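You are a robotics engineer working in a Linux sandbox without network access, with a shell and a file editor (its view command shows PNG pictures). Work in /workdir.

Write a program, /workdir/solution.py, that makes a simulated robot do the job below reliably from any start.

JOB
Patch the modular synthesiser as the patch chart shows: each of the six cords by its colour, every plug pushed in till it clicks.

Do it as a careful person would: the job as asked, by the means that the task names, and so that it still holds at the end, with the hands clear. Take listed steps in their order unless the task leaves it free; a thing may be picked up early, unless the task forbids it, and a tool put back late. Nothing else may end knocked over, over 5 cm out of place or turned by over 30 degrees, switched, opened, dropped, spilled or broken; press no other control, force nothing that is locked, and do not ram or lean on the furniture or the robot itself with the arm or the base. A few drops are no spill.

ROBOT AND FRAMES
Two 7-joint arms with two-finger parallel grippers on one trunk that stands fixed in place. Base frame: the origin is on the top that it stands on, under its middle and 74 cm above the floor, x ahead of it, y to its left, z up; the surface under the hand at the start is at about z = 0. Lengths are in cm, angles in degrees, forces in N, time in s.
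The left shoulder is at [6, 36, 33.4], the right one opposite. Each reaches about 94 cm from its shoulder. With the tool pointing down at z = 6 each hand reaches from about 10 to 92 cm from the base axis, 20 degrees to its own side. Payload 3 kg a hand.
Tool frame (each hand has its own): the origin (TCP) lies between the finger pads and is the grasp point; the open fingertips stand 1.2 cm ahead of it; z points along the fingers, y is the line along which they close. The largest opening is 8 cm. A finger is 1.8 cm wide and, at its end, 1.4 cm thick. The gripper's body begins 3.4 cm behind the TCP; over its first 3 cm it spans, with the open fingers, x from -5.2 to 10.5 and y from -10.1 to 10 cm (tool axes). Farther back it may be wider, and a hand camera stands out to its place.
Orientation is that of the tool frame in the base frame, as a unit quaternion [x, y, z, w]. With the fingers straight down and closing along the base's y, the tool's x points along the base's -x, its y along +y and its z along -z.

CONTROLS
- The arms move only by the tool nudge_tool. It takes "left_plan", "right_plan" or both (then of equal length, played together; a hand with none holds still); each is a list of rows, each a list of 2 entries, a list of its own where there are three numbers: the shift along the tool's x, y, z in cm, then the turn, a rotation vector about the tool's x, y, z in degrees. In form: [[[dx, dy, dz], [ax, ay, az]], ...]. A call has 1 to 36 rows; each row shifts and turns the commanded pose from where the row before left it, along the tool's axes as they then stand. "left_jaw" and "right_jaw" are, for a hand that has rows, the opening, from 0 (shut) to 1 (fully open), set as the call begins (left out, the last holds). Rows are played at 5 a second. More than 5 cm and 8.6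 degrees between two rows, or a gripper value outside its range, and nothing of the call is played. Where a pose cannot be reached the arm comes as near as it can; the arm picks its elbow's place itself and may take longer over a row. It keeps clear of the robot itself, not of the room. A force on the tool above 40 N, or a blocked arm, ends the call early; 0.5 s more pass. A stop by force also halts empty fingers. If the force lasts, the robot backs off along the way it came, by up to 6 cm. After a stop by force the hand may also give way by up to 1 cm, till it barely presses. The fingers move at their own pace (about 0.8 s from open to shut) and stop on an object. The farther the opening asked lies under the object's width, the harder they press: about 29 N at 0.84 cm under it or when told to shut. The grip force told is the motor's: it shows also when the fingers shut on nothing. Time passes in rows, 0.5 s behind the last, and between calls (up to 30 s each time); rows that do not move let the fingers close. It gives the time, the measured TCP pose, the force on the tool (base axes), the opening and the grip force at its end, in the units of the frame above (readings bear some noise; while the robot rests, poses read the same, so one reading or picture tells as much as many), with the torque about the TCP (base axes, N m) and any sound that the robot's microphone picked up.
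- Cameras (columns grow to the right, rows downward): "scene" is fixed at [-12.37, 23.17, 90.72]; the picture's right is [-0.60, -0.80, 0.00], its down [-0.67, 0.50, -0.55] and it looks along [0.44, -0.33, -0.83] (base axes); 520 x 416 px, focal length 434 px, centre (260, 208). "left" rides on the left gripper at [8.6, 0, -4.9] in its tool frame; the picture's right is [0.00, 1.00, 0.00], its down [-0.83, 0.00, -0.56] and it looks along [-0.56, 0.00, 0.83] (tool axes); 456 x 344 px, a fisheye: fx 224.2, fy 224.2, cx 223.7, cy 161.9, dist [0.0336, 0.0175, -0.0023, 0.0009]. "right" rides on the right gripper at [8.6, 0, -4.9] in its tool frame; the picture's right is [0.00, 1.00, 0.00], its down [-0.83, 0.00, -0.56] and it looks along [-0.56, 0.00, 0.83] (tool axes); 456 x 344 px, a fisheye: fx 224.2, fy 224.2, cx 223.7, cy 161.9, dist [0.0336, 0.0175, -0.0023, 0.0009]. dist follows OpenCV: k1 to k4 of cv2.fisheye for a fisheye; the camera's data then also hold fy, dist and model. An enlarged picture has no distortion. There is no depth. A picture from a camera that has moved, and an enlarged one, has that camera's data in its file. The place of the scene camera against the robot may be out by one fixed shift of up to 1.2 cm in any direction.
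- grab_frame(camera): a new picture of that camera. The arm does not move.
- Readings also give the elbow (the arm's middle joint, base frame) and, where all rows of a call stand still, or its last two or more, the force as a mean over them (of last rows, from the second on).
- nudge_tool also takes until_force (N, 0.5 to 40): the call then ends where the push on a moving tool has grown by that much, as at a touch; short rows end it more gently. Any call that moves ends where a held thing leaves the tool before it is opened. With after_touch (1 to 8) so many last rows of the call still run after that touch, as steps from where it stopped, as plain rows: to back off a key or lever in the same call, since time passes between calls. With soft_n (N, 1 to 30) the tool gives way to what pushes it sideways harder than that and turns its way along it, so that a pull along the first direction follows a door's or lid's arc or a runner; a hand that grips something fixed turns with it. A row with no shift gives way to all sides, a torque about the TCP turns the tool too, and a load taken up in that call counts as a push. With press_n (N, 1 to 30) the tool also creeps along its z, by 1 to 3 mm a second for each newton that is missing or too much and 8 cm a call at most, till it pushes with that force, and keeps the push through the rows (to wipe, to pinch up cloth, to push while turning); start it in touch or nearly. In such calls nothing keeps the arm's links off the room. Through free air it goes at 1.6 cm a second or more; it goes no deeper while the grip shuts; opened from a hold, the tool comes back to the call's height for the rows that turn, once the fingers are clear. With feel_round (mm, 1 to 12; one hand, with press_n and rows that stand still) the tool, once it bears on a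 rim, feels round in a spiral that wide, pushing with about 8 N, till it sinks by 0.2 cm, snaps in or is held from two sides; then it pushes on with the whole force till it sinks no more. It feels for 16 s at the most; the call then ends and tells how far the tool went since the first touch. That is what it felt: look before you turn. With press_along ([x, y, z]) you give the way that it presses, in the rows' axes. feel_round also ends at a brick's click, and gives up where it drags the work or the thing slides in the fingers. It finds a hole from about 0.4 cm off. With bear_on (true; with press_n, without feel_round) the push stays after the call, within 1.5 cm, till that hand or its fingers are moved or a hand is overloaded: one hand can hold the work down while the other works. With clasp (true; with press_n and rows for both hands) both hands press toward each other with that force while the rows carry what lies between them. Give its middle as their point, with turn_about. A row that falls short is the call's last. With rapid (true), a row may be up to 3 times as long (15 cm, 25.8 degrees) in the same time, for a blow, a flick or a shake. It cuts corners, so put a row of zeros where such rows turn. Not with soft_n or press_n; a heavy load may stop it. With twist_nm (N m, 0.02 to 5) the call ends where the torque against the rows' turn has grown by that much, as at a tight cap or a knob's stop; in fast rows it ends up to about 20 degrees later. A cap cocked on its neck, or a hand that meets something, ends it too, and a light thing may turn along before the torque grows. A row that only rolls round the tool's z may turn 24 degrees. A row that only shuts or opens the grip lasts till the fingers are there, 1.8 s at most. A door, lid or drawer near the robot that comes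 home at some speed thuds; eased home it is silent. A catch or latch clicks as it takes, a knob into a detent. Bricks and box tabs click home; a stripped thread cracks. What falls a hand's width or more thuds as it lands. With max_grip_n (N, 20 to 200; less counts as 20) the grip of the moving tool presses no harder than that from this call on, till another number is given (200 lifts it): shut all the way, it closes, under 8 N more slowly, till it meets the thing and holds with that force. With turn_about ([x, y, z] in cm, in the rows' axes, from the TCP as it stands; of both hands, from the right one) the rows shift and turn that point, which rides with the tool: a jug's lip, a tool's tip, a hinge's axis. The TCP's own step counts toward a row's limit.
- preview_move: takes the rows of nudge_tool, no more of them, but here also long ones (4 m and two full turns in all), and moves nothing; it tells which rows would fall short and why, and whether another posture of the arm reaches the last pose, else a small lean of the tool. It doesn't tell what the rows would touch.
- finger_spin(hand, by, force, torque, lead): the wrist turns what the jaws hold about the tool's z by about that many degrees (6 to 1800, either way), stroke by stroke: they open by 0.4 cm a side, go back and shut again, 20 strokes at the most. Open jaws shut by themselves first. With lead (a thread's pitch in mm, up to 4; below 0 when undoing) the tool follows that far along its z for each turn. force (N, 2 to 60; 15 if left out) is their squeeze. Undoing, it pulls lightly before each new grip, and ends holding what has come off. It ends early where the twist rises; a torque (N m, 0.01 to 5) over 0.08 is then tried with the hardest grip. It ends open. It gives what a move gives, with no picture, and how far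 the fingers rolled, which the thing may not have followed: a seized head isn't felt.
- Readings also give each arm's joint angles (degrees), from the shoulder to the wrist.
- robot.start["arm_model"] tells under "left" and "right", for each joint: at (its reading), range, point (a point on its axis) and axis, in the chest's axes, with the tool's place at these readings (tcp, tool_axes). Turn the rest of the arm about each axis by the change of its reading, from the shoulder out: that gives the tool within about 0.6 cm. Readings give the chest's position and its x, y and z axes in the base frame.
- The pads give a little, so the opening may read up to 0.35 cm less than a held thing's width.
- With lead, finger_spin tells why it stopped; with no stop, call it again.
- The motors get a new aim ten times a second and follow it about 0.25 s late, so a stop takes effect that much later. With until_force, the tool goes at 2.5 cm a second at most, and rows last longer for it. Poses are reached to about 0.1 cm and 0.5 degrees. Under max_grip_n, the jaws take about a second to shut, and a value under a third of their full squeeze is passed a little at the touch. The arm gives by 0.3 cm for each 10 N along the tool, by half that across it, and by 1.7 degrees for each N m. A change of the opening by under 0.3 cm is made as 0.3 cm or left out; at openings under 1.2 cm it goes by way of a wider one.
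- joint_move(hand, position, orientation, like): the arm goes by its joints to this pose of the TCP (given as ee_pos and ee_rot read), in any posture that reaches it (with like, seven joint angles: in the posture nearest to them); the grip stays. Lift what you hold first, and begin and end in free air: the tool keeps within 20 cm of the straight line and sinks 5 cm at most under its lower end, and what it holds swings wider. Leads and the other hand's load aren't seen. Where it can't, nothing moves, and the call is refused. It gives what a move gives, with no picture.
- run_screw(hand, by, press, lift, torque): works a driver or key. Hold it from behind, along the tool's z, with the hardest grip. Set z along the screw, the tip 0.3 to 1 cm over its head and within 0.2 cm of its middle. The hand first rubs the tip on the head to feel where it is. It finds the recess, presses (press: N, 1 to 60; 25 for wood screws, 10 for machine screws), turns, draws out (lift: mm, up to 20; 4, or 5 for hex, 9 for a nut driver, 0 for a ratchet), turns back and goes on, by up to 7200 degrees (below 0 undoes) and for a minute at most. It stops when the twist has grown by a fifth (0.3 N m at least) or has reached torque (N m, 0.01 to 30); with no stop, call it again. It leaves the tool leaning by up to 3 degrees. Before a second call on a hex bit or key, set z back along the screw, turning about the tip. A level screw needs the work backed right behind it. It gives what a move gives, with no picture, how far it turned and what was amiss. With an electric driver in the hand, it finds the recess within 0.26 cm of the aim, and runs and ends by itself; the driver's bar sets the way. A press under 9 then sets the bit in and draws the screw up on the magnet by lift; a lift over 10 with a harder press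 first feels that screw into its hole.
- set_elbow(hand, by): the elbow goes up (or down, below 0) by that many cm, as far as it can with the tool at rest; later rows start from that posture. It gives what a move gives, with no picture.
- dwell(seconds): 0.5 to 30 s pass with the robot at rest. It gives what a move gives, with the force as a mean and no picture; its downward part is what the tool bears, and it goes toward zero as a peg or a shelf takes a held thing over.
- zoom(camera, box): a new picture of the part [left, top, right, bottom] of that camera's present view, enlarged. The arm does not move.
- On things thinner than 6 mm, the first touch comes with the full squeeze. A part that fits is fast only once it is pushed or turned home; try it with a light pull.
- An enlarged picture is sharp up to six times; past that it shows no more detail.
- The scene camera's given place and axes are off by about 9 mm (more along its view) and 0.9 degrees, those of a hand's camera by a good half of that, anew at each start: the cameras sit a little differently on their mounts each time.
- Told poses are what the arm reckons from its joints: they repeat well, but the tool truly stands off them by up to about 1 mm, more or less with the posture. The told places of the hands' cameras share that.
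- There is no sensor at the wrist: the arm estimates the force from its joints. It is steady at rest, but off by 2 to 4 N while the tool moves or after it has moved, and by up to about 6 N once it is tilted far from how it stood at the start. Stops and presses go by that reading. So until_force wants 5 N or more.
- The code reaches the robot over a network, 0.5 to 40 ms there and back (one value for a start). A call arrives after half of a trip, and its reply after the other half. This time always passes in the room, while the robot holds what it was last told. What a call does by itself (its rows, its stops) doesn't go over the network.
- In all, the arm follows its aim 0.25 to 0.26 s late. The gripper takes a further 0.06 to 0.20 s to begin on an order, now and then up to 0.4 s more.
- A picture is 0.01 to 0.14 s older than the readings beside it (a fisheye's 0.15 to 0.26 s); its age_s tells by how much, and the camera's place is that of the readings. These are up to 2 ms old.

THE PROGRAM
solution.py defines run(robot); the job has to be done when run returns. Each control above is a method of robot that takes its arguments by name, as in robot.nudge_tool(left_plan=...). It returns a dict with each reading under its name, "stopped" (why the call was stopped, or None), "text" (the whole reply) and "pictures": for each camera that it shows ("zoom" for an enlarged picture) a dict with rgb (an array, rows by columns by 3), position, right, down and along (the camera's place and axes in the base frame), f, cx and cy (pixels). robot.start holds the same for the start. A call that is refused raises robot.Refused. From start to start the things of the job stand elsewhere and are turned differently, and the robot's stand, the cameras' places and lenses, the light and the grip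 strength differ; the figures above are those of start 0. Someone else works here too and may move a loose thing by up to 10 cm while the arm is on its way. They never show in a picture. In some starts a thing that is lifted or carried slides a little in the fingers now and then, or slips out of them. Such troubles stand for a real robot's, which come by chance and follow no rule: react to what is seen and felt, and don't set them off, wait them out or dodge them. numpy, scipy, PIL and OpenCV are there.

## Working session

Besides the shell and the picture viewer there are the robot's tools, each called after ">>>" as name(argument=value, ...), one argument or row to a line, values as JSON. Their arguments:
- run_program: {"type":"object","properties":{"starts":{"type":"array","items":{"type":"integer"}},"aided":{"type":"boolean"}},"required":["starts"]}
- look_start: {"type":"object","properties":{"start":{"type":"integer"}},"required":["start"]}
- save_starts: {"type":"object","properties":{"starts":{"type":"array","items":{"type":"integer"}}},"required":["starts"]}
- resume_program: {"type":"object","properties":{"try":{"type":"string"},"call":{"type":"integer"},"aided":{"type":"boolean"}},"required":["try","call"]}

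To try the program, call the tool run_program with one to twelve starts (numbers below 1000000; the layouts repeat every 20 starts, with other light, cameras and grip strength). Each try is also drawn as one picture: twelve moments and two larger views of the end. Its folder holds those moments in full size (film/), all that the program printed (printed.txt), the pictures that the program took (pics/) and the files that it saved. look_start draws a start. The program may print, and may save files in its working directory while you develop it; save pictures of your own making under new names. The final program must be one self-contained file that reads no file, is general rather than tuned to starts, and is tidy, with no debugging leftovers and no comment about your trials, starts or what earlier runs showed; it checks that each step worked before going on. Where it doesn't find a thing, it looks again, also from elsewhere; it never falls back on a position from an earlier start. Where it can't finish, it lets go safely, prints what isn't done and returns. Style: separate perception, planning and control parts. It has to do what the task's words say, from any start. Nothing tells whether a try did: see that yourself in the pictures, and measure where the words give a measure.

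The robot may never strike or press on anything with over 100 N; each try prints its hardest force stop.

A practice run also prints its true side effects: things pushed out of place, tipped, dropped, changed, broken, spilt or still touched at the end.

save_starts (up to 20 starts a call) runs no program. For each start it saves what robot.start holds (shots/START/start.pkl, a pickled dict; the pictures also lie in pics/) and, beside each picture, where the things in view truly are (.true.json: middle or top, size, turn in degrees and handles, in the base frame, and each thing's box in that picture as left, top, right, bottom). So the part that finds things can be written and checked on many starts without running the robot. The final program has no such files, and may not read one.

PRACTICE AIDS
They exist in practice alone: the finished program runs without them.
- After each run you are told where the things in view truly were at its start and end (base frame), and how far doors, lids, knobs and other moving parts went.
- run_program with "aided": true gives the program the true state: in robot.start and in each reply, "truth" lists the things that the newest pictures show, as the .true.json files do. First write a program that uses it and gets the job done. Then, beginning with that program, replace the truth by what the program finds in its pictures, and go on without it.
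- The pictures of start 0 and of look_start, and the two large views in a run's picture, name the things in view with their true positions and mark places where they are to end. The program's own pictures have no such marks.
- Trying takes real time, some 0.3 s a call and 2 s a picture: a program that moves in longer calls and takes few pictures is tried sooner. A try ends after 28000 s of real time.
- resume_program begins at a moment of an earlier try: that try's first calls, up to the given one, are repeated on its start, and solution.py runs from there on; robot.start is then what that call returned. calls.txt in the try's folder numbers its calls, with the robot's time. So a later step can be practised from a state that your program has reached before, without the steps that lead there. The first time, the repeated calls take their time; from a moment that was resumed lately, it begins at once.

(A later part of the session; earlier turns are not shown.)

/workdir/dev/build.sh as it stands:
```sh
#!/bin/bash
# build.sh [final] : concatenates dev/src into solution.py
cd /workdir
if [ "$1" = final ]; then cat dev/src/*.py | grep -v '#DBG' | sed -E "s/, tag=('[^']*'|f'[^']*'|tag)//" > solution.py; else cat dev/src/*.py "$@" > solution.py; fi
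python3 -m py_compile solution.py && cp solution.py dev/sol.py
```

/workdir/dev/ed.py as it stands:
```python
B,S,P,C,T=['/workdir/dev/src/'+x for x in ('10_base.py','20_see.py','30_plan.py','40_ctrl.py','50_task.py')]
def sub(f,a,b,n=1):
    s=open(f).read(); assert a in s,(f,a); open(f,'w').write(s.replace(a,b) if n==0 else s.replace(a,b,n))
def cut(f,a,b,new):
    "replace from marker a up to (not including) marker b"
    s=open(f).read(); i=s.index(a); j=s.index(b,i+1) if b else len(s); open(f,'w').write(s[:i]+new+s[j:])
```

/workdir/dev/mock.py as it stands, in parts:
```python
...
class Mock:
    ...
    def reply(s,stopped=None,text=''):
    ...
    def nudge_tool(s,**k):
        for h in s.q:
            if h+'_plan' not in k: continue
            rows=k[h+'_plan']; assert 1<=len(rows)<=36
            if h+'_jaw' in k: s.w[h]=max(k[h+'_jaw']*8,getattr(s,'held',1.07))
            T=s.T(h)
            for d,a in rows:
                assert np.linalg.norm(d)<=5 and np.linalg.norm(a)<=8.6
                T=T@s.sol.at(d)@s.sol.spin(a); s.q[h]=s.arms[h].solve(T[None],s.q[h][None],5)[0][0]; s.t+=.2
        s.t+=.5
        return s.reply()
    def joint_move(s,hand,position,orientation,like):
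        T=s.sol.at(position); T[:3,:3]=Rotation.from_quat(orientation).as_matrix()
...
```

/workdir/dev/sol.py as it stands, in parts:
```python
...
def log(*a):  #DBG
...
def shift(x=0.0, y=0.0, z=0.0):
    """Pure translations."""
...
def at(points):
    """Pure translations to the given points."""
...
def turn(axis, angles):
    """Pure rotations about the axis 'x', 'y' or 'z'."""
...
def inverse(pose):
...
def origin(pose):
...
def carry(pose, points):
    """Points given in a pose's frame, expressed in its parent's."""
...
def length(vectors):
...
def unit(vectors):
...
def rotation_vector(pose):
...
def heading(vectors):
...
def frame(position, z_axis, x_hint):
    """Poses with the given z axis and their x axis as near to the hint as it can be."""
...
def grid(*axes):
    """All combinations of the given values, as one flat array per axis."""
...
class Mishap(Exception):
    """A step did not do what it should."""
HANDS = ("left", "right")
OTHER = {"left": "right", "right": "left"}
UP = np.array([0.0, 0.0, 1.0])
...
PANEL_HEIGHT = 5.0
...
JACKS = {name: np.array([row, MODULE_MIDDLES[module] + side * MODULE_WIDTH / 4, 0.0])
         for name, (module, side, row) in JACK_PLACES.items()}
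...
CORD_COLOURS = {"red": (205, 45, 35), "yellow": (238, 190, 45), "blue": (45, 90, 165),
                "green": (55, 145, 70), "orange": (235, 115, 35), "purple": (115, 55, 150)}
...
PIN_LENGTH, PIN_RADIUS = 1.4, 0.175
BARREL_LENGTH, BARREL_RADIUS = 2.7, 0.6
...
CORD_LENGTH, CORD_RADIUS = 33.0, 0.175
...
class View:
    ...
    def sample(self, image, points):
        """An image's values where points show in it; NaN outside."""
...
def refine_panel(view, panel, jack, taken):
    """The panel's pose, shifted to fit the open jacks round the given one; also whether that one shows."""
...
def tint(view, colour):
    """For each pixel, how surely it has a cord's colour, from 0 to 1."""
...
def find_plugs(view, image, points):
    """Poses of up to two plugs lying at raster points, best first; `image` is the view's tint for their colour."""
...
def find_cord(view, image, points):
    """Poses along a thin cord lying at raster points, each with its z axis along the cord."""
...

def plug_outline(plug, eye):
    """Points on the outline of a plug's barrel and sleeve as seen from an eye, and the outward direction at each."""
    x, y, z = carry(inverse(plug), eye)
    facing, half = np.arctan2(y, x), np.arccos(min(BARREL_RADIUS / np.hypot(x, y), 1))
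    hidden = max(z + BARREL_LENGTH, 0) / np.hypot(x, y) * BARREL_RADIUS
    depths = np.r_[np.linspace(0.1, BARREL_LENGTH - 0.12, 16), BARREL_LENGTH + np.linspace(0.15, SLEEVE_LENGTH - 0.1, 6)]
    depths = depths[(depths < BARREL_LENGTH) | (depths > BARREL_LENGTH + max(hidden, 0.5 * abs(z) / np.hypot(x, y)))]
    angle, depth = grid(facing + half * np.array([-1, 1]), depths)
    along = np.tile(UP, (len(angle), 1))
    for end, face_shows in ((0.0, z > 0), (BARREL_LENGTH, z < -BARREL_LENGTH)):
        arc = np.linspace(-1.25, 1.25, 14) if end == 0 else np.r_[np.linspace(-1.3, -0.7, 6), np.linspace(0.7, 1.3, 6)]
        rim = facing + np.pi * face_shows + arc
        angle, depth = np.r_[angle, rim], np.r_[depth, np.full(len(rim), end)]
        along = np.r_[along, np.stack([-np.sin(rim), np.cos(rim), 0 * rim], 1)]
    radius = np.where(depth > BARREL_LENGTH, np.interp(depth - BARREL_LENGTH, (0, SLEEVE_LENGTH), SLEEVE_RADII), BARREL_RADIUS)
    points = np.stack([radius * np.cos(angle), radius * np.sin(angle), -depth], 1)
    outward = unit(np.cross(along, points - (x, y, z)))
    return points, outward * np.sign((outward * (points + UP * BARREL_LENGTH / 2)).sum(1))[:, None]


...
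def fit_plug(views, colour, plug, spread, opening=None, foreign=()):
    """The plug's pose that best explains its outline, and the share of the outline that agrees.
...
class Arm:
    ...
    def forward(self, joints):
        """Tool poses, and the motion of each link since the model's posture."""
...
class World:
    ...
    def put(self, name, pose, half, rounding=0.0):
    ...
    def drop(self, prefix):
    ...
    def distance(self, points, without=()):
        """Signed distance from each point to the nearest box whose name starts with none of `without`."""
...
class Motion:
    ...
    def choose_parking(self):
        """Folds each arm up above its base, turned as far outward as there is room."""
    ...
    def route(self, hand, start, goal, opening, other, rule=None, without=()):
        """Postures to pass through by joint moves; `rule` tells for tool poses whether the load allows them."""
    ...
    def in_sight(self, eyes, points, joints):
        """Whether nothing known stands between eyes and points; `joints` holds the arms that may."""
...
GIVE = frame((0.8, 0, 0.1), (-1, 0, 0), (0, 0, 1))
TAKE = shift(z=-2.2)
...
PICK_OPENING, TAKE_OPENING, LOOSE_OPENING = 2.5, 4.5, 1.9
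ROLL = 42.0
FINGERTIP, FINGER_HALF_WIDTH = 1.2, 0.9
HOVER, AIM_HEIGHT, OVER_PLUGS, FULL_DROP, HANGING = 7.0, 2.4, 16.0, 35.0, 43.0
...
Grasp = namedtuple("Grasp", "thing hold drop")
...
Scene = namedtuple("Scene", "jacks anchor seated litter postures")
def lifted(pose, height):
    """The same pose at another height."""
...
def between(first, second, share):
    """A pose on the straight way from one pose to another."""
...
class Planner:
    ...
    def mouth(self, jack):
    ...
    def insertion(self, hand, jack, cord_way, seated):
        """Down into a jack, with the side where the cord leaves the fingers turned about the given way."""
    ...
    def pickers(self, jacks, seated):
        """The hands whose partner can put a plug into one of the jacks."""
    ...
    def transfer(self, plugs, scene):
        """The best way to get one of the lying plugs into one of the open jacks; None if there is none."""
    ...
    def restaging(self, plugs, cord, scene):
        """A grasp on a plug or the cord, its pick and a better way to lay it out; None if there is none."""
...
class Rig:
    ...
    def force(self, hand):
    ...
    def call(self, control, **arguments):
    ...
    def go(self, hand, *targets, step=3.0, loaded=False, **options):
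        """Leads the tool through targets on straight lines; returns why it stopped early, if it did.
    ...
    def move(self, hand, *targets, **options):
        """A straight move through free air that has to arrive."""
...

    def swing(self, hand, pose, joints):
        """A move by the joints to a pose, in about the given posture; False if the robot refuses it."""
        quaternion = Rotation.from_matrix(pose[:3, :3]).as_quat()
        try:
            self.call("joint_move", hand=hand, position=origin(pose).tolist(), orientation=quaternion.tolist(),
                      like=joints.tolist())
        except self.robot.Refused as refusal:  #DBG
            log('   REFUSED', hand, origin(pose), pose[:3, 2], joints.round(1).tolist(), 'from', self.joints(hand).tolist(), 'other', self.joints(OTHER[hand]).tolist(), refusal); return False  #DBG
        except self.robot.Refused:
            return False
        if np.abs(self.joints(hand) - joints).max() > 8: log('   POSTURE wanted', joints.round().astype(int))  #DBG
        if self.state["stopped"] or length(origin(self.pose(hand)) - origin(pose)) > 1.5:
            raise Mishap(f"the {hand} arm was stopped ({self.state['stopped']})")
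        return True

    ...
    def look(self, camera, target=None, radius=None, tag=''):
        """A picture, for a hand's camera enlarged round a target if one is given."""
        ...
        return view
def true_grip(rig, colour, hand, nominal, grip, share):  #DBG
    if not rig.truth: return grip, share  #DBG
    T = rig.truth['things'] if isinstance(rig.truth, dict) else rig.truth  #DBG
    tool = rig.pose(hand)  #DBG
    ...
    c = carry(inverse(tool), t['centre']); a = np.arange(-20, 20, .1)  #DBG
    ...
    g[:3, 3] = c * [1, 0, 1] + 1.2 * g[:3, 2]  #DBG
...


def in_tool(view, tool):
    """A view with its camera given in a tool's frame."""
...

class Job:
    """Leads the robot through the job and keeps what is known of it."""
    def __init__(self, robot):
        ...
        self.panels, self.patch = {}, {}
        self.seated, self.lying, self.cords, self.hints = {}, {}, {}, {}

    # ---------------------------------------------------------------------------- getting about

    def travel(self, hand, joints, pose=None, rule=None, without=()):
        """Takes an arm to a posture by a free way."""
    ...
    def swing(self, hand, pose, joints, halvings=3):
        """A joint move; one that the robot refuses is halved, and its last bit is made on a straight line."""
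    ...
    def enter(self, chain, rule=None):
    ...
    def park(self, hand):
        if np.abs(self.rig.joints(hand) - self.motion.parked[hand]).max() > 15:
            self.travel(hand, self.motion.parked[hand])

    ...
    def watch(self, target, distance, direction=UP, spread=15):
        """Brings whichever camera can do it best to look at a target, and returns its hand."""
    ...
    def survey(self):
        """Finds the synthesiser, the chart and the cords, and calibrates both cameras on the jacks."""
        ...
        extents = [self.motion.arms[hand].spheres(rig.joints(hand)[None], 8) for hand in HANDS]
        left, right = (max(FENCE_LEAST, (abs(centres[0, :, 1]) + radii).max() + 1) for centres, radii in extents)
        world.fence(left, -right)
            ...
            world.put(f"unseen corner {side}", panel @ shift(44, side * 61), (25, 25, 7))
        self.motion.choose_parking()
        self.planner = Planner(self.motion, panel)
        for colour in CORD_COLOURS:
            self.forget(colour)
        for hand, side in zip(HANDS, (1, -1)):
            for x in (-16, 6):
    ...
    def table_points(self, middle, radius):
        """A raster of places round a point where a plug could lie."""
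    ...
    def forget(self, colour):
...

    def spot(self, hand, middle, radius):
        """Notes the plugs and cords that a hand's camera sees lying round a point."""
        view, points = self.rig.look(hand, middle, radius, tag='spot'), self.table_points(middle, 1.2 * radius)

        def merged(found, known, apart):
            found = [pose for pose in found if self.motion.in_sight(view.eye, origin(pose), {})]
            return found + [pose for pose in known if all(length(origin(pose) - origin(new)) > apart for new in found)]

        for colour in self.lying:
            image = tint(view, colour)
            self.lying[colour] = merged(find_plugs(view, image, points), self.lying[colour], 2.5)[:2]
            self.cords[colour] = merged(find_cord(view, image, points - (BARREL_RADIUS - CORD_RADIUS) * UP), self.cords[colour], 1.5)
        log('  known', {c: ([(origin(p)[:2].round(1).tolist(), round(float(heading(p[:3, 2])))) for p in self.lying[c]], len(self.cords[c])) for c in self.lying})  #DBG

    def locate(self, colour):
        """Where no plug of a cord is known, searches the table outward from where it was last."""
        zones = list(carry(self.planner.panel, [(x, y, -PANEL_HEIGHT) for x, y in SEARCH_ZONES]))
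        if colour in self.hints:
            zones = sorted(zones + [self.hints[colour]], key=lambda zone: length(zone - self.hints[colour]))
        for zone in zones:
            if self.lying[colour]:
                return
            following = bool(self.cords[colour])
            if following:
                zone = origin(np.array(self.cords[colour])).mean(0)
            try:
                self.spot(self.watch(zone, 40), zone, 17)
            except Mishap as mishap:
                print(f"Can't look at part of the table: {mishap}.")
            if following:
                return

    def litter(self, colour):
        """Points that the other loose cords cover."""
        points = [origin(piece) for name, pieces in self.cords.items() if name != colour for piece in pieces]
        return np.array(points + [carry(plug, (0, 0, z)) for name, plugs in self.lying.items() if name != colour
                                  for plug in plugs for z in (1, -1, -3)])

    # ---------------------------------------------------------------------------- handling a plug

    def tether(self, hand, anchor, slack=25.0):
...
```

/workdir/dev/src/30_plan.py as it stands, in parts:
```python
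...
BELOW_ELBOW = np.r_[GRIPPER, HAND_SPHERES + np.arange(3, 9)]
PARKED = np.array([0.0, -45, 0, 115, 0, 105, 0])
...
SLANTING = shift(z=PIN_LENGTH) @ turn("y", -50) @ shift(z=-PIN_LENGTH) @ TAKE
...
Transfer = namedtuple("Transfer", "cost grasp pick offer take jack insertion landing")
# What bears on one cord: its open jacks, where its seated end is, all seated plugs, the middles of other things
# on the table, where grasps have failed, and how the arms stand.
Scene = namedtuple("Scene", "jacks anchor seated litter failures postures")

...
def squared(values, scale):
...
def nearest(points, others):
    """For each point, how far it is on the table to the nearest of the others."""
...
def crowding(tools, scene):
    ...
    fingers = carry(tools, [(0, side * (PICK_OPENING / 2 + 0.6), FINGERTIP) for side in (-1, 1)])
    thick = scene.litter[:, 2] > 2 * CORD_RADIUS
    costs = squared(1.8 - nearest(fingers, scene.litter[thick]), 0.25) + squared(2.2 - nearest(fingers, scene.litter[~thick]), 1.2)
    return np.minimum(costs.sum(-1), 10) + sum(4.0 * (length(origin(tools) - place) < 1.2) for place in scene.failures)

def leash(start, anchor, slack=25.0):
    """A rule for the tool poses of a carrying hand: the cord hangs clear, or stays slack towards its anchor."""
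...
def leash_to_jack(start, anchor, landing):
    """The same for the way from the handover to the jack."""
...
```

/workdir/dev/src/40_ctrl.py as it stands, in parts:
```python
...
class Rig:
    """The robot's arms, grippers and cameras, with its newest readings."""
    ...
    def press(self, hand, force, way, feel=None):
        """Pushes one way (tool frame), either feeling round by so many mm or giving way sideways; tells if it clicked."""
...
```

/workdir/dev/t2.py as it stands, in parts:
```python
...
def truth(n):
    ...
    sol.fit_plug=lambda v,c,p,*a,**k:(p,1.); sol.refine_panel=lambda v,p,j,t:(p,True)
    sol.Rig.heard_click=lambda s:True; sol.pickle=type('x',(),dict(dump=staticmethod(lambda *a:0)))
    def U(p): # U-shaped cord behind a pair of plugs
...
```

```bash
cd /workdir/dev; python3 - <<'E'
from ed import *
sub(T,'''        self.seated, self.lying, self.cords, self.hints = {}, {}, {}, {}
''','''        self.seated, self.hints, self.held = {}, {}, None
        self.lying, self.cords, self.failures = ({colour: [] for colour in CORD_COLOURS} for _ in range(3))
''')
cut(T,'    def travel(self','    def swing(self','''    def travel(self, hand, joints, pose=None, rule=None):
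        """Takes an arm to a posture by a free way."""
        rig, arm = self.rig, self.motion.arms[hand]
        for _ in range(4):
            way = self.motion.route(hand, rig.joints(hand), joints, rig.width(hand), rig.joints(OTHER[hand]), rule)
            if way:
                break
        else:
            log('   NOWAY', hand, rig.joints(hand).tolist(), joints.round(1).tolist(), rig.joints(OTHER[hand]).tolist())  #DBG
            raise Mishap(f"no free way for the {hand} arm")
        poses = arm.forward(np.array(way))[0]
        if pose is not None:
            poses[-1] = pose
        for pose, joints in zip(poses, way):
            self.swing(hand, pose, joints)

''')
sub(T,'''self.motion.parked[hand]).max() > 15:
            self.travel(hand, self.motion.parked[hand])''','''PARKED).max() > 12:
            self.travel(hand, PARKED)''')
sub(T,'''(abs(centres[0, :, 1]) + radii).max() + 1)''','''(abs(centres[0, :, 1]) + radii)[BELOW_ELBOW].max() + 1)''')
sub(T,'''        self.motion.choose_parking()
''','')
sub(T,'''        for colour in CORD_COLOURS:
            self.forget(colour)
''','')
cut(T,'    def spot(self',None,r'''    def spot(self, hand, middle, radius):
        """Notes the plugs and cords that a hand's camera sees lying round a point."""
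        view, points = self.rig.look(hand, middle, radius, tag='spot'), self.table_points(middle, 1.2 * radius)

        def merged(found, known, apart):
            found = [pose for pose in found if self.motion.in_sight(view.eye, origin(pose), {})]
            known = [pose for pose in known if length(origin(pose) - middle) > 0.6 * radius]
            return found + [pose for pose in known if all(length(origin(pose) - origin(new)) > apart for new in found)]

        for colour in CORD_COLOURS:
            image = tint(view, colour)
            self.lying[colour] = merged(find_plugs(view, image, points), self.lying[colour], 2.5)[:len(self.open_jacks(colour))]
            self.cords[colour] = merged(find_cord(view, image, points - (BARREL_RADIUS - CORD_RADIUS) * UP), self.cords[colour], 1.5)
        log('  known', {c: ([(origin(p)[:2].round(1).tolist(), round(float(heading(p[:3, 2])))) for p in self.lying[c]], len(self.cords[c])) for c in self.lying})  #DBG

    def locate(self, colour):
        """Where no plug of a cord is known, follows the cord, or searches the table outward from where it was last."""
        zones = list(carry(self.planner.panel, [(x, y, -PANEL_HEIGHT) for x, y in SEARCH_ZONES]))
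        if colour in self.hints:
            zones = sorted(zones + [self.hints[colour]], key=lambda zone: length(zone - self.hints[colour]))
        followed = 0
        while zones and not self.lying[colour] and followed < 2:
            if self.cords[colour]:
                places = origin(np.array(self.cords[colour]))
                zone = places[length(places - places.mean(0)).argmax()] if followed else places.mean(0)
                followed += 1
            else:
                zone = zones.pop(0)
            try:
                self.spot(self.watch(zone, 40), zone, 17)
            except Mishap as mishap:
                print(f"Can't look at part of the table: {mishap}.")

    def open_jacks(self, colour):
        return [jack for jack in self.patch.get(colour, (None, None)) if jack not in self.seated]

    def scene(self, colour):
        """What the planner has to know for one cord."""
        litter = [origin(lifted(piece, CORD_RADIUS)) for name in self.cords if name != colour for piece in self.cords[name]]
        litter += [carry(plug, (0, 0, z)) for name in self.lying if name != colour
                   for plug in self.lying[name] for z in (0.8, -0.4, -1.4, -2.4, -3.4)]
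        anchor = next((self.planner.anchor(jack) for jack in self.patch[colour] if jack in self.seated), None)
        return Scene(self.open_jacks(colour), anchor, self.seated, np.reshape(litter, (-1, 3)), self.failures[colour],
                     {hand: self.rig.joints(hand) for hand in HANDS})

    # ---------------------------------------------------------------------------- picking up and laying down

    def sight(self, colour, hand, thing, is_cord):
        """A close view of a plug or piece of cord, and where it lies by that view."""
        middle = carry(thing, (0, 0, 0 if is_cord else -BARREL_LENGTH / 2))
        view, points = self.rig.look(hand, middle, 5.5, tag='pick'), self.table_points(middle, 4)
        if is_cord:
            pieces = find_cord(view, tint(view, colour), points - (BARREL_RADIUS - CORD_RADIUS) * UP)
            found = [piece @ turn("x", way) for piece in pieces for way in (0, 180)]
        else:
            found = find_plugs(view, tint(view, colour), points)
        found = [pose for pose in found if length(origin(pose) - origin(thing)) < 2.5 and pose[:3, 2] @ thing[:3, 2] > 0.88]
        if not found:
            raise Mishap("it does not lie where it did")
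        found = min(found, key=lambda pose: length(origin(pose) - origin(thing)))
        return view, frame(origin(found), found[:3, 2], UP)

    def approach(self, colour, hand, grasp):
        """Looks at a thing sidelong and from close above; returns its pose, and the tool's for grasping it."""
        self.rig.note = dict(colour=colour, drop=grasp.drop, thing=grasp.thing)  #DBG
        first, thing = self.sight(colour, hand, grasp.thing, grasp.drop)
        self.rig.move(hand, thing @ grasp.hold @ shift(z=-3.5), opening=PICK_OPENING)
        second, thing = self.sight(colour, hand, thing, grasp.drop)
        if grasp.drop:
            return thing, thing @ grasp.hold
        plug, share = fit_plug([first, second], colour, thing, (0.25, 0.35, 0.4, 6, 8))
        plug = plug if share > LEAST_SHARE else thing
        along = (0, 0, min(grasp.hold[2, 3], -0.4))
        level = frame(carry(plug, along), plug[:3, 2] * [1, 1, 0], UP) @ at(np.negative(along))
        tool = lifted(level, BARREL_RADIUS) @ grasp.hold
        rise = level[2, 3] - BARREL_RADIUS
        rise = max(rise * (rise > 0.2), 0.2 * cord_under_fingers(second, tool))
        log('  pick', colour, hand, origin(plug), 'pitch', np.degrees(np.arcsin(plug[2, 2])).round(1), 'rise', round(rise, 2), 'share', round(share, 2), 'vs planned', origin(plug) - origin(grasp.thing), true_plug(self.rig, colour, plug))  #DBG
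        return plug, shift(z=rise) @ tool

    def pick(self, colour, grasp, chain):
        """Picks up a lying plug or cord; returns its pose in the tool frame."""
        rig, hand = self.rig, chain.hand
        self.park(OTHER[hand])
        self.enter(chain)
        self.forget(colour)
        self.hints[colour] = origin(lifted(grasp.thing, 0))
        self.failures[colour].append(origin(grasp.thing @ grasp.hold))
        thing, tool = self.approach(colour, hand, grasp)
        rig.move(hand, tool @ shift(z=-1.8))
        rig.go(hand, tool, step=0.4, until_force=12)
        if length(origin(rig.pose(hand)) - origin(tool)) > 0.25:
            raise Mishap("something is in the way of the fingers")
        width = rig.grip(hand, 0)
        if not (width < 0.7 if grasp.drop else abs(width - GRIPPED_BARREL) < 0.14):
            raise Mishap("the fingers closed on something else")
        self.held, grip = (hand, grasp), squared_up(inverse(rig.pose(hand)) @ thing)
        self.failures[colour].pop()
        rig.move(hand, tool @ shift(z=-2), step=1.0)
        rig.move(hand, *chain.poses[2:], step=2.5)
        return grip

    def lower(self, chain, end):
        """Lets a hanging cord come to rest, then lays it down along a chain."""
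        self.rig.call("dwell", seconds=3)
        self.rig.move(chain.hand, *chain.poses[1:end], step=1.5)

    def lay(self, colour, staging, anchor):
        """Lays the held cord out where its plug can be taken."""
        rig, (hand, grasp), down = self.rig, self.held, staging.poses[-1]
        self.enter(staging, leash(origin(rig.pose(hand)), anchor))
        self.hints[colour] = origin(lifted(staging.poses[0] if grasp.drop else down, 0))
        self.lower(staging, -1)
        rig.go(hand, shift(z=0.15) @ down, step=0.6, until_force=12)
        self.let_go(hand)
        rig.move(hand, staging.poses[-2])

    def let_go(self, hand, opening=PICK_OPENING):
        self.rig.grip(hand, opening)
        self.held = None

    def check_hold(self, hand):
        if abs(self.rig.width(hand) - GRIPPED_BARREL) > 0.16:
            raise Mishap(f"the {hand} hand has lost the barrel")

    # ---------------------------------------------------------------------------- from hand to hand

    def measure(self, colour, hand, views, grip, foreign=()):
        """The held plug's pose in the tool frame by views given in that frame, or as it was if they don't show it."""
        found, share = fit_plug(views, colour, grip, (0.2, 0.03, 0.35, 0.7, 7), self.rig.width(hand), foreign)
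        log('  measured', colour, hand, 'change', origin(inverse(grip) @ found), rotation_vector(inverse(grip) @ found), round(share, 2), true_grip(self.rig, colour, hand, found))  #DBG
        return found if share > LEAST_SHARE else grip

    def hand_over(self, colour, plan, grip, anchor):
        """Passes the plug to the other hand; returns its pose in that hand's frame."""
        rig, giver, taker = self.rig, plan.offer.hand, plan.take.hand
        self.enter(plan.offer, leash(origin(rig.pose(giver)), anchor))
        if plan.landing is not None:
            self.hints[colour] = origin(lifted(plan.landing, 0))
            self.lower(plan.offer, -1)
        self.check_hold(giver)
        rig.grip(taker, TAKE_OPENING)
        self.enter(plan.take)
        tool = rig.pose(giver)
        middle = carry(tool @ grip, (0, 0, -1))
        rig.note = dict(colour=colour, holder=giver, grip=grip)  #DBG
        views = [in_tool(rig.look(taker, middle, 3, tag='offer'), tool)]
        rig.move(taker, plan.take.poses[1])
        views += [in_tool(rig.look(hand, middle, 3, tag='offer'), tool) for hand in (taker, giver)]
        self.check_hold(giver)
        grip = self.measure(colour, giver, views, grip, (0, 1))
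        slide, pitch = origin(GIVE @ grip)[2], rotation_vector(GIVE @ grip)[1]
        log('  offered', origin(GIVE @ grip), round(pitch, 1))  #DBG
        if abs(slide) > 0.65 or abs(pitch) > 24:
            raise Mishap("the plug sits badly in the fingers")
        aim = grip @ shift(z=-PAD_MIDDLE) @ turn("y", np.clip(pitch, -8, 8) - pitch) @ shift(z=PAD_MIDDLE - slide)
        line_up, take = (tool @ aim @ GIVE @ inverse(plan.offer.poses[-2]) @ pose for pose in plan.take.poses[2:4])
        rig.move(taker, between(*plan.take.poses[:2], 0.5), line_up, step=1.5)
        rig.move(taker, take, step=0.7, until_force=14)
        rig.grip(taker, 0)
        self.check_hold(taker)
        grip = squared_up(inverse(rig.pose(taker)) @ tool @ grip)
        self.let_go(giver, 3)
        self.held = (taker, Grasp(None, SLANTING, None))
        rig.move(giver, plan.offer.poses[-1], step=1.5)
        rig.note = dict(colour=colour, holder=taker, grip=grip)  #DBG
        views = []
        for pose in (take @ turn("z", -ROLL), take @ turn("z", ROLL)):
            rig.move(taker, pose)
            views.append(in_tool(rig.look(giver, carry(pose @ grip, (0, 0, -1)), 3, tag='held'), rig.pose(taker)))
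        views.append(in_tool(rig.look(taker, carry(pose @ grip, (0, 0, -1)), 3, tag='held'), rig.pose(taker)))
        self.check_hold(taker)
        grip = self.measure(colour, taker, views, grip, (0, 1))
        log('  held', origin(grip), rotation_vector(grip))  #DBG
        rig.move(taker, take)
        self.park(giver)
        return grip

    # ---------------------------------------------------------------------------- at the jack

    def aim(self, hand, jack):
        """Where a hand that hovers over a jack finds its mouth."""
        panel = self.panels[hand]
        view = self.rig.look(hand, carry(panel, JACKS[jack]) + 1.5 * UP, 5.5, tag='aim')
        panel, shows = refine_panel(view, panel, jack, self.seated)
        log('  aim', jack, shows)  #DBG
        self.last_view = view  #DBG
        return carry(panel, JACKS[jack])

    def insert(self, colour, hand, jack, grip, facing):
        """Puts the held plug into the jack and pushes it home, with the tool's x axis facing the given way."""
        rig = self.rig
        seat = frame(carry(self.panels[hand], JACKS[jack]), -UP, facing) @ inverse(grip)
        rig.move(hand, shift(z=6) @ seat, step=2.5)
        rig.move(hand, shift(z=AIM_HEIGHT) @ seat, step=1.2, until_force=15)
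        self.check_hold(hand)
        rig.note = dict(colour=colour, holder=hand, grip=grip, jack=jack, seated=dict(self.seated))  #DBG
        plug = frame(self.aim(hand, jack), -UP, facing)
        self.measure(colour, hand, [in_tool(self.last_view, rig.pose(hand))], grip)  #DBG
        clicks = rig.clicks
        self.find_hole(hand, plug @ inverse(grip), grip[:3, 2])
        home = rig.clicks > clicks or self.push(hand, grip[:3, 2], (14, 19, 24))
        self.let_go(hand, LOOSE_OPENING)
        self.seat(jack, colour)
        home = home or self.push_by_shoulder(hand, plug)
        log('  RESULT', colour, jack, hand, home, rig.state['time_s'])  #DBG
        if not home:
            self.draw_out(hand, jack, shift(z=0.5) @ plug @ TAKE)
            raise Mishap("the plug does not click")
        rig.move(hand, lifted(rig.pose(hand), OVER_PLUGS))

    def seat(self, jack, colour):
        self.seated[jack] = colour
        self.world.put(f"plug {jack}", at(self.planner.mouth(jack) + 1.9 * UP), (0, 0, 1.6), BARREL_RADIUS)

    def unseat(self, jack):
        del self.seated[jack]
        self.world.drop(f"plug {jack}")

    def find_hole(self, hand, seat, way):
        """Lowers the pin gently into the jack; where it meets the rim, feels round for the hole."""
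        rig = self.rig

        def inside():
            log('  peck', round(rig.pose(hand)[2, 3] - seat[2, 3], 2), (origin(rig.pose(hand)) - origin(seat))[:2], rig.force(hand))  #DBG
            return rig.pose(hand)[2, 3] - seat[2, 3] < PIN_LENGTH - 0.35

        for x, feel in ((0, 3), (0.3, 5), (-0.3, 5)):
            rig.go(hand, shift(z=PIN_LENGTH + 0.6) @ seat @ shift(x), step=0.5)
            rig.go(hand, shift(z=PIN_LENGTH - 0.8) @ seat @ shift(x), step=0.15, until_force=9)
            if inside():
                return
            rig.press(hand, 11, way, feel)
            if inside():
                return
        raise Mishap("the pin does not find the hole")

    def push(self, hand, way, forces):
        """Pushes harder and harder, at last feeling round, till the plug clicks; then takes the load off."""
        rig = self.rig
        clicked = any(rig.press(hand, force, way) for force in forces) or rig.press(hand, forces[-1], way, feel=2)
        log('  push', clicked, rig.force(hand), origin(rig.pose(hand)))  #DBG
        return rig.press(hand, 4, way) or clicked

    def push_by_shoulder(self, hand, plug):
        """Takes the sleeve, so that the fingertips bear on the barrel's back and can't slide, and pushes."""
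        rig = self.rig
        rig.move(hand, plug @ shift(z=-BARREL_LENGTH - FINGERTIP - 0.85), step=1.0)
        clicked = rig.grip(hand, 0) < 0.85 and self.push(hand, UP, (20, 25, 30))
        rig.grip(hand, LOOSE_OPENING)
        return clicked

    def draw_out(self, hand, jack, tool):
        """Takes a plug that stands in a jack by its barrel and pulls it out."""
        rig = self.rig
        rig.move(hand, tool, step=0.7, until_force=15)
        rig.grip(hand, 0)
        self.check_hold(hand)
        rig.go(hand, shift(z=4) @ tool, step=0.4)
        self.check_hold(hand)
        self.held = (hand, Grasp(None, SLANTING, None))
        self.unseat(jack)

    def unplug(self, colour):
        """Pulls out the one plug of a cord whose other end is out of reach."""
        rig, jack = self.rig, next(jack for jack in self.patch[colour] if jack in self.seated)
        way = unit((self.hints[colour] - self.planner.mouth(jack)) * [1, 1, 0])
        chain = min((self.planner.insertion(hand, jack, way, self.seated, (FULL_DROP, 25, OVER_PLUGS)) for hand in HANDS),
                    key=lambda chain: chain.cost)
        if np.isinf(chain.cost):
            raise Mishap("no hand can pull its plug out again")
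        log('UNPLUG', colour, jack, chain.hand)  #DBG
        self.park(OTHER[chain.hand])
        self.enter(chain)
        rig.move(chain.hand, *chain.poses[1:-2], shift(z=4.5) @ chain.poses[-1], opening=PICK_OPENING)
        self.draw_out(chain.hand, jack, frame(self.aim(chain.hand, jack), -UP, chain.poses[-1][:3, 0]) @ TAKE)
        self.forget(colour)
        self.put_down(colour)

    # ---------------------------------------------------------------------------- when a step fails

    def back_off(self, hand):
        """Opens a hand that carries nothing, and draws it back from whatever it is close to."""
        rig = self.rig
        rig.grip(hand, max(rig.width(hand), PICK_OPENING))
        place = origin(rig.pose(hand))
        if self.world.distance(place) < 6 or length(place - origin(rig.pose(OTHER[hand]))) < 9:
            rig.go(hand, rig.pose(hand) @ shift(z=-7), step=1.5, until_force=20)

    def put_down(self, colour):
        """Lifts what a hand holds clear and lays it on the table."""
        rig, (hand, grasp), scene = self.rig, self.held, self.scene(colour)
        if not grasp.drop and abs(rig.width(hand) - GRIPPED_BARREL) > 0.16:
            grasp = Grasp(None, shift(x=2) @ GIVE, None)
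        self.park(OTHER[hand])
        top = HANGING if scene.anchor is None else OVER_PLUGS
        rig.go(hand, lifted(rig.pose(hand), max(top, rig.pose(hand)[2, 3])), step=0.5, until_force=20)
        staging = self.planner.staging(hand, grasp, rig.joints(hand), self.planner.pickers(scene.jacks, self.seated), scene)
        if np.isinf(staging.cost):
            raise Mishap("there is no place to lay the cord")
        self.lay(colour, staging, scene.anchor)

    def recover(self, colour):
        """Leaves both hands empty and clear, with the cord on the table if a hand still has it."""
        rig = self.rig
        for chance in range(4, -1, -1):
            try:
                if self.held and (rig.width(self.held[0]) < EMPTY or not chance):
                    self.hints[colour], self.held = origin(lifted(rig.pose(self.held[0]), 0)), None
                for hand in HANDS:
                    if not self.held or self.held[0] != hand:
                        self.back_off(hand)
                return self.held and self.put_down(colour)
            except (Mishap, rig.robot.Refused) as mishap:
                print(f"Putting down the {colour} cord: {mishap}.")
                log('MISHAP in recovery', mishap)  #DBG

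    # ---------------------------------------------------------------------------- the job

    def advance(self, colour, stuck):
        """One step with a cord: plugs in one end, or else gets it to lie where that can be done."""
        rig = self.rig
        self.locate(colour)
        scene = self.scene(colour)
        for _ in range(0 if stuck and scene.anchor is not None else 2):
            plan = self.planner.transfer(self.lying[colour], scene)
            if plan is not None:
                log('PLAN', colour, round(plan.cost, 1), plan.pick.hand, plan.jack, rig.state['time_s'], '' if plan.landing is None else (origin(plan.landing), heading(plan.landing[:3, 2]).round()))  #DBG
                grip = self.hand_over(colour, plan, self.pick(colour, plan.grasp, plan.pick), scene.anchor)
                taker = plan.take.hand
                self.enter(plan.insertion, leash_to_jack(origin(rig.pose(taker)), scene.anchor, plan.landing))
                return self.insert(colour, taker, plan.jack, grip, plan.insertion.poses[-1][:3, 0])
            plan = self.planner.restaging(self.lying[colour], self.cords[colour], scene)
            if plan is not None:
                log('RESTAGE', colour, rig.state['time_s'])  #DBG
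                self.pick(colour, *plan[:2])
                return self.lay(colour, plan[2], scene.anchor)
        if scene.anchor is not None:
            return self.unplug(colour)
        self.forget(colour)
        raise Mishap("no hand can take it")

    def connect(self, colour, steps):
        """Works on a cord till both its plugs are in, for so many steps at most."""
        idle = 0
        for _ in range(steps):
            left = self.open_jacks(colour)
            if not left:
                return
            try:
                self.advance(colour, idle >= 5)
            except (Mishap, self.rig.robot.Refused) as mishap:
                print(f"The {colour} cord: {mishap}.")
                log('MISHAP', colour, mishap, self.rig.state['time_s'])  #DBG
                self.recover(colour)
            idle = idle + 1 if self.open_jacks(colour) == left else 0

    def inspect(self):
        """Looks whether the plugs stand in their jacks, and takes note of those that don't."""
        panel = self.planner.panel
        for y, side in ((10, 0.3), (-10, -0.3), (10, -0.4), (-10, 0.4)):
            target = carry(panel, (-3, y, 1.5))
            hand = self.watch(target, 30, panel[:3, :3] @ (-0.7, side, 1), 20)
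            self.rig.note = dict(seated=dict(self.seated), panel=self.panels[hand])  #DBG
            self.rig.look(hand, target, 12, tag='check')

    def order(self):
        """The cords from the back row to the front, so that no loop falls over an open jack."""
        def key(colour):
            places = np.array([JACKS[jack] for jack in self.patch[colour]])
            return -places[:, 0].sum(), np.ptp(places[:, 1])
        return sorted(self.patch, key=key)

    def undone(self):
        return [colour for colour in CORD_COLOURS if self.open_jacks(colour)]


GRIPPED_BARREL, EMPTY, PAD_MIDDLE = 1.08, 0.03, 1.85
LEAST_SHARE = 0.45
SEARCH_ZONES = ((-16, 30), (6, 32), (-16, -30), (6, -32), (-20, 0), (-5, 48), (-5, -48), (14, 0))


def run(robot):
    job = Job(robot)
    t0 = time.time()  #DBG
    try:
        job.survey()
        for steps in (7, 12):
            for colour in job.order():
                job.connect(colour, steps)
                log('real', time.time() - t0)  #DBG
        job.inspect()
        for hand in HANDS:
            job.park(hand)
    except (Mishap, robot.Refused) as mishap:
        print(f"Stopped: {mishap}.")
        log('MISHAP', mishap)  #DBG
    if job.undone():
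        print("Not patched:", ", ".join(job.undone()))
''')
sub(T,'''class Job:''','''def squared_up(grip):
    """A plug's pose in the tool frame once the flat pads have closed on it."""
    return frame(origin(grip) * [1, 0, 1], grip[:3, 2] * [1, 0, 1], np.cross((0, 1, 0), grip[:3, 2]))


class Job:''')
sub(S,'''def plug_outline(''','''def cord_under_fingers(view, tool):
    """Whether a cord shows where the open fingers are to come down."""
    x, y, side = grid(np.linspace(-0.9, 0.9, 7), np.linspace(1.0, 2.5, 8), (-1, 1))
    points = carry(tool, np.stack([x, side * y, 0 * x + 1.1], 1))
    return any((view.sample(tint(view, colour), points) > 0.6).mean() > 0.04 for colour in CORD_COLOURS)


def plug_outline(''')
cut(C,'def true_grip(',None,'''def true_thing(rig, colour, near):  #DBG
    T = (rig.truth['things'] if isinstance(rig.truth, dict) else rig.truth) or []  #DBG
    return min((x for x in T if x['name'] == colour + ' patch plug'), key=lambda x: length(np.array(x['centre']) - near), default=None)  #DBG
def true_plug(rig, colour, plug):  #DBG
    c = carry(plug, (0, 0, -1.2)); t = true_thing(rig, colour, c)  #DBG
    return '' if t is None else f"ERR {-carry(inverse(plug @ shift(z=-1.2)), t['centre'])} tilt {round(float(np.degrees(np.arccos(abs(plug[2, 2]))) - t['tilt']), 1)}"  #DBG
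def true_grip(rig, colour, hand, grip):  #DBG
    return true_plug(rig, colour, rig.pose(hand) @ grip)  #DBG
''')
E
python3 - <<'E'
import numpy as np,sys
sys.path.insert(0,'/workdir/dev')
import subprocess; subprocess.run('/workdir/dev/build.sh')
from sol import *
print(inverse(GIVE)); print(squared_up(inverse(GIVE))); print(squared_up(inverse(TAKE))); print(SLANTING)
E
```

```text
[[ 0.   0.   1.  -0.1]
 [ 0.   1.   0.   0. ]
 [-1.  -0.  -0.   0.8]
 [ 0.   0.   0.   1. ]]
[[-0.   0.   1.  -0.1]
 [ 0.   1.   0.   0. ]
 [-1.   0.  -0.   0.8]
 [ 0.   0.   0.   1. ]]
[[1.  0.  0.  0. ]
 [0.  1.  0.  0. ]
 [0.  0.  1.  2.2]
 [0.  0.  0.  1. ]]
[[ 0.64  0.   -0.77  2.76]
 [ 0.    1.    0.    0.  ]
 [ 0.77  0.    0.64 -0.91]
 [ 0.    0.    0.    1.  ]]
```

```bash
cd /workdir/dev; python3 - <<'E'
from ed import *
sub(P,'''# What bears on one cord: its open jacks, where its seated end is, all seated plugs, the middles of other things
# on the table, where grasps have failed, and how the arms stand.
Scene = namedtuple("Scene", "jacks anchor seated litter failures postures")''','''# What bears on one cord: its open jacks, where its seated end is, all seated plugs, points on the other cords and
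# on all lying plugs, where grasps have failed, and how the arms stand.
Scene = namedtuple("Scene", "jacks anchor seated litter plugs failures postures")''')
sub(P,'''    thick = scene.litter[:, 2] > 2 * CORD_RADIUS
    costs = squared(1.8 - nearest(fingers, scene.litter[thick]), 0.25) + squared(2.2 - nearest(fingers, scene.litter[~thick]), 1.2)
''','''    costs = squared(1.7 - nearest(fingers, scene.plugs), 0.2) + squared(2.2 - nearest(fingers, scene.litter), 1.2)
''')
cut(T,'''        litter = [origin(lifted(piece''','''    # ------------------------------------------''','''        plugs = {name: [carry(plug, (0, 0, z)) for plug in self.lying[name] for z in (0.6, -0.4, -1.4, -2.4, -3.2)]
                 for name in CORD_COLOURS}
        litter = [point for name in CORD_COLOURS if name != colour for point in plugs[name] + list(map(origin, self.cords[name]))]
        anchor = next((self.planner.anchor(jack) for jack in self.patch[colour] if jack in self.seated), None)
        return Scene(self.open_jacks(colour), anchor, self.seated, np.array(litter), np.array(sum(plugs.values(), [])),
                     self.failures[colour], {hand: self.rig.joints(hand) for hand in HANDS})

''')
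f='/workdir/dev/t2.py'
sub(f,"sol.Rig.heard_click=lambda s:True; ","sol.cord_under_fingers=lambda *a:False; ")
cut(f,"    def ho(",None,'''    def pk(colour,grasp,chain):
        R.held=.3 if grasp.drop else 1.08; return Job.pick(job,colour,grasp,chain)
    def ho(colour,plan,grip,anchor):
        costs.append(f'{plan.pick.hand[0]}{plan.cost:.0f}'); R.held=1.08
        P[colour][:]=[plan.landing] if plan.landing is not None else []; C[colour]=[]
        return Job.hand_over(job,colour,plan,grip,anchor)
    def lay(colour,st,anchor):
        hand,grasp=job.held
        costs.append(f"({hand[0]}{'c' if grasp.drop else 'b'}{st.cost:.0f})")
        Job.lay(job,colour,st,anchor); R.held=1.08
        a,b=origin(st.poses[0]),origin(st.poses[-1]); q=st.poses[-1]@inverse(grasp.hold)
        P[colour][:]=[frame(np.r_[a[:2],.6],(a-b)*[1,1,0],UP) if grasp.drop else q]; C[colour]=[]
    def rec(colour): costs.append(f'[{last[0]}]'); Job.recover(job,colour)
    def unp(colour): costs.append('UNPLUG'); Job.unplug(job,colour)
    last=['']; sol.print=lambda s:last.__setitem__(0,s)
    job.lay=lay; job.hand_over=ho; job.pick=pk; job.recover=rec; job.unplug=unp; R.held=1.08
    t=time.time()
    try:
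        job.survey()
        for c in job.order():
            job.connect(c,6); costs.append('|')
        job.inspect()
    except Mishap as e: print('survey',e)
    print(n,origin(panel)[1].round(),' '.join(costs),job.undone(),'sim',round(R.t),'cpu',round(time.time()-t),flush=True)
''')
sub('/workdir/dev/mock.py',"        s.t+=.5\n        return s.reply()","        s.t+=.5\n        return s.reply(text='heard: snap' if k.get('press_n',0)>15 else '')")
E
./build.sh; cd ../tmp/m; (python3 ../../dev/t2.py 0 0 1 2 3 4 5 6 7 8 9 > a.txt 2>&1 & timeout 560 python3 ../../dev/t2.py 0 10 11 12 13 14 15 16 17 18 19 > b.txt 2>&1; sleep 5); cat a.txt b.txt | cut -c1-420
```

```text
MISHAP yellow no free way for the left arm 669.7
MISHAP yellow no free way for the left arm 671.9
MISHAP yellow no free way for the left arm 674.1
MISHAP yellow no free way for the left arm 676.3
MISHAP blue no free way for the left arm 678.5
MISHAP blue no free way for the left arm 680.7
MISHAP blue no free way for the left arm 682.9
MISHAP blue no free way for the left arm 685.1
MISHAP blue no free way for the left arm 687.3
MISHAP blue no free way for the left arm 689.5
MISHAP purple no free way for the left arm 691.7
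MISHAP purple no free way for the left arm 693.9
MISHAP purple no free way for the left arm 696.1
MISHAP purple no free way for the left arm 698.3
MISHAP purple no free way for the left arm 700.5
MISHAP purple no free way for the left arm 702.7
survey no free way for the left arm
0 -16.0 (rc1) r4 r3 | (rb2) r5 r4 | (rb1) r6 r3 | (rb2) r5 [The yellow cord: no free way for the left arm.] [The yellow cord: no free way for the left arm.] [The yellow cord: no free way for the left arm.] [The yellow cord: no free way for the left arm.] | [The blue cord: no free way for the left arm.] [The blue cord: no free way for the left arm.] [The blue cord: no free way for the left arm.] [The blue cord: no fre
MISHAP yellow no free way for the left arm 844.0
MISHAP yellow no free way for the left arm 846.2
MISHAP yellow no free way for the left arm 848.4
MISHAP yellow no free way for the left arm 850.6
MISHAP blue no free way for the left arm 852.8
MISHAP blue no free way for the left arm 855.0
MISHAP blue no free way for the left arm 857.2
MISHAP blue no free way for the left arm 859.4
MISHAP blue no free way for the left arm 861.6
MISHAP blue no free way for the left arm 863.8
MISHAP purple no free way for the left arm 866.0
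MISHAP purple no free way for the left arm 868.2
MISHAP purple no free way for the left arm 870.4
MISHAP purple no free way for the left arm 872.6
MISHAP purple no free way for the left arm 874.8
MISHAP purple no free way for the left arm 877.0
survey no free way for the left arm
1 -16.0 (rc3) r14 UNPLUG (lb2) r15 UNPLUG (lb4) r17 | (rb2) r13 r7 | (rc10) r2 r3 | (rb1) r6 [The yellow cord: no free way for the left arm.] [The yellow cord: no free way for the left arm.] [The yellow cord: no free way for the left arm.] [The yellow cord: no free way for the left arm.] | [The blue cord: no free way for the left arm.] [The blue cord: no free way for the left arm.] [The blue cord: no free way for the
MISHAP orange no free way for the right arm 322.9
MISHAP orange no free way for the right arm 325.1
MISHAP orange no free way for the right arm 327.3
MISHAP orange no free way for the right arm 329.5
MISHAP red no free way for the right arm 331.7
MISHAP red no free way for the right arm 333.9
MISHAP red no free way for the right arm 336.1
MISHAP red no free way for the right arm 338.3
MISHAP red no free way for the right arm 340.5
MISHAP red no free way for the right arm 342.7
MISHAP yellow no free way for the right arm 344.9
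MISHAP yellow no free way for the right arm 347.1
MISHAP yellow no free way for the right arm 349.3
MISHAP yellow no free way for the right arm 351.5
MISHAP yellow no free way for the right arm 353.7
MISHAP yellow no free way for the right arm 355.9
MISHAP blue no free way for the right arm 358.1
MISHAP blue no free way for the right arm 360.3
MISHAP blue no free way for the right arm 362.5
MISHAP blue no free way for the right arm 364.7
MISHAP blue no free way for the right arm 366.9
MISHAP blue no free way for the right arm 369.1
2 13.0 (lb2) r7 l4 | (lb2) l4 [The orange cord: no free way for the right arm.] [The orange cord: no free way for the right arm.] [The orange cord: no free way for the right arm.] [The orange cord: no free way for the right arm.] | [The red cord: no free way for the right arm.] [The red cord: no free way for the right arm.] [The red cord: no free way for the right arm.] [The red cord: no free way for the right arm.] 
3 -19.0 (rc1) r4 r3 | (rb1) r3 r3 | (lb2) l4 r2 | r4 r4 | r3 r3 | (rb1) r4 r3 | [] sim 980 cpu 23
4 -17.0 (rc1) r5 r3 | (rc1) r6 r4 | r4 r3 | (rb1) r2 r3 | (rb1) r3 r4 | (rb1) r5 r4 | [] sim 1022 cpu 17
MISHAP blue no free way for the left arm 768.6
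MISHAP blue no free way for the left arm 770.8
MISHAP blue no free way for the left arm 773.0
MISHAP blue no free way for the left arm 775.2
MISHAP purple no free way for the left arm 777.4
MISHAP purple no free way for the left arm 779.6
MISHAP purple no free way for the left arm 781.8
MISHAP purple no free way for the left arm 784.0
MISHAP purple no free way for the left arm 786.2
MISHAP purple no free way for the left arm 788.4
survey no free way for the left arm
5 -18.0 (rc1) r7 r5 | (rb1) r5 r4 | r2 r3 | (rb1) r2 r3 | (lb2) r2 [The blue cord: no free way for the left arm.] [The blue cord: no free way for the left arm.] [The blue cord: no free way for the left arm.] [The blue cord: no free way for the left arm.] | [The purple cord: no free way for the left arm.] [The purple cord: no free way for the left arm.] [The purple cord: no free way for the left arm.] [The purple cord
MISHAP green no hand can take it 37.0
MISHAP green no hand can take it 46.8
MISHAP green no hand can take it 55.2
MISHAP green no hand can take it 63.2
MISHAP green no hand can take it 71.2
MISHAP green no hand can take it 79.6
6 -5.0 [The green cord: no hand can take it.] [The green cord: no hand can take it.] [The green cord: no hand can take it.] [The green cord: no hand can take it.] [The green cord: no hand can take it.] [The green cord: no hand can take it.] | (lb9) r6 l8 | (rb7) r4 r4 | (rb4) r5 r3 | (rb3) r3 r3 | (rb2) r3 r5 | ['green'] sim 944 cpu 20
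MISHAP red no hand can take it 386.0
MISHAP red no hand can take it 390.8
MISHAP red no hand can take it 395.2
MISHAP red no hand can take it 401.3
MISHAP red no hand can take it 406.0
MISHAP red no hand can take it 410.2
MISHAP blue no free way for the left arm 693.4
MISHAP blue no free way for the left arm 695.6
MISHAP blue no free way for the left arm 697.8
MISHAP blue no free way for the left arm 700.0
MISHAP purple no free way for the left arm 702.2
MISHAP purple no free way for the left arm 704.4
MISHAP purple no free way for the left arm 706.6
MISHAP purple no free way for the left arm 708.8
MISHAP purple no free way for the left arm 711.0
MISHAP purple no free way for the left arm 713.2
survey no free way for the left arm
10 -16.0 (rc1) r7 (rb2) r3 | (rb2) r5 r3 | [The red cord: no hand can take it.] [The red cord: no hand can take it.] [The red cord: no hand can take it.] [The red cord: no hand can take it.] [The red cord: no hand can take it.] [The red cord: no hand can take it.] | (lb3) r2 r3 | (rc3) r5 [The blue cord: no free way for the left arm.] [The blue cord: no free way for the left arm.] [The blue cord: no free way for the 
MISHAP green no hand can take it 36.3
MISHAP green no hand can take it 46.8
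MISHAP green no hand can take it 55.4
MISHAP green no hand can take it 63.3
MISHAP green no hand can take it 75.0
MISHAP green no hand can take it 86.1
11 -12.0 [The green cord: no hand can take it.] [The green cord: no hand can take it.] [The green cord: no hand can take it.] [The green cord: no hand can take it.] [The green cord: no hand can take it.] [The green cord: no hand can take it.] | (rc5) r2 r4 | (rc7) r5 r3 | (lb4) (rb2) r4 r3 | r2 r3 | (rb3) r5 r3 | ['green'] sim 934 cpu 16
MISHAP red no hand can take it 369.4
12 -20.0 (rc3) r6 r4 | (rb1) r5 r4 | [The red cord: no hand can take it.] (rc4) r2 r3 | (rb1) r4 r3 | r3 r4 | (rb1) r8 r3 | [] sim 1040 cpu 19
MISHAP yellow no free way for the left arm 660.8
MISHAP yellow no free way for the left arm 663.0
MISHAP yellow no free way for the left arm 665.2
MISHAP yellow no free way for the left arm 667.4
MISHAP blue no free way for the left arm 669.6
MISHAP blue no free way for the left arm 671.8
MISHAP blue no free way for the left arm 674.0
MISHAP blue no free way for the left arm 676.2
MISHAP blue no free way for the left arm 678.4
MISHAP blue no free way for the left arm 680.6
MISHAP purple no free way for the left arm 682.8
MISHAP purple no free way for the left arm 685.0
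MISHAP purple no free way for the left arm 687.2
MISHAP purple no free way for the left arm 689.4
MISHAP purple no free way for the left arm 691.6
MISHAP purple no free way for the left arm 693.8
survey no free way for the left arm
13 -16.0 (rc1) r6 r3 | (rb1) r3 r4 | (rc2) r6 r5 | (rc3) r7 [The yellow cord: no free way for the left arm.] [The yellow cord: no free way for the left arm.] [The yellow cord: no free way for the left arm.] [The yellow cord: no free way for the left arm.] | [The blue cord: no free way for the left arm.] [The blue cord: no free way for the left arm.] [The blue cord: no free way for the left arm.] [The blue cord: no fr
MISHAP green no free way for the right arm 150.4
MISHAP green no free way for the right arm 152.6
MISHAP green no free way for the right arm 154.8
MISHAP green no free way for the right arm 157.0
MISHAP purple no free way for the right arm 1088.5
MISHAP purple no free way for the right arm 1090.7
MISHAP purple no free way for the right arm 1092.9
MISHAP purple no free way for the right arm 1095.1
14 12.0 (lc6) l5 [The green cord: no free way for the right arm.] [The green cord: no free way for the right arm.] [The green cord: no free way for the right arm.] [The green cord: no free way for the right arm.] | (rb8) r5 l4 | (lc2) l8 l6 | (rb6) (rb6) l11 UNPLUG (rb2) l12 UNPLUG (rb3) | (lb2) l6 l4 | (rb2) l3 [The purple cord: no free way for the right arm.] [The purple cord: no free way for the right arm.] [The p
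15 -13.0 (rc5) (rb1) r8 r5 | (lc9) (rb2) r6 r8 | (rc3) r3 r3 | (rb1) r4 r3 | (lb2) r2 r3 | (rb1) r5 r3 | [] sim 1131 cpu 19
16 -17.0 (rc1) r5 r3 | (rb1) r3 r4 | (rc1) r2 r3 | (rc1) r3 r3 | (lb1) r3 r4 | (rb1) r5 r3 | [] sim 1060 cpu 19
```

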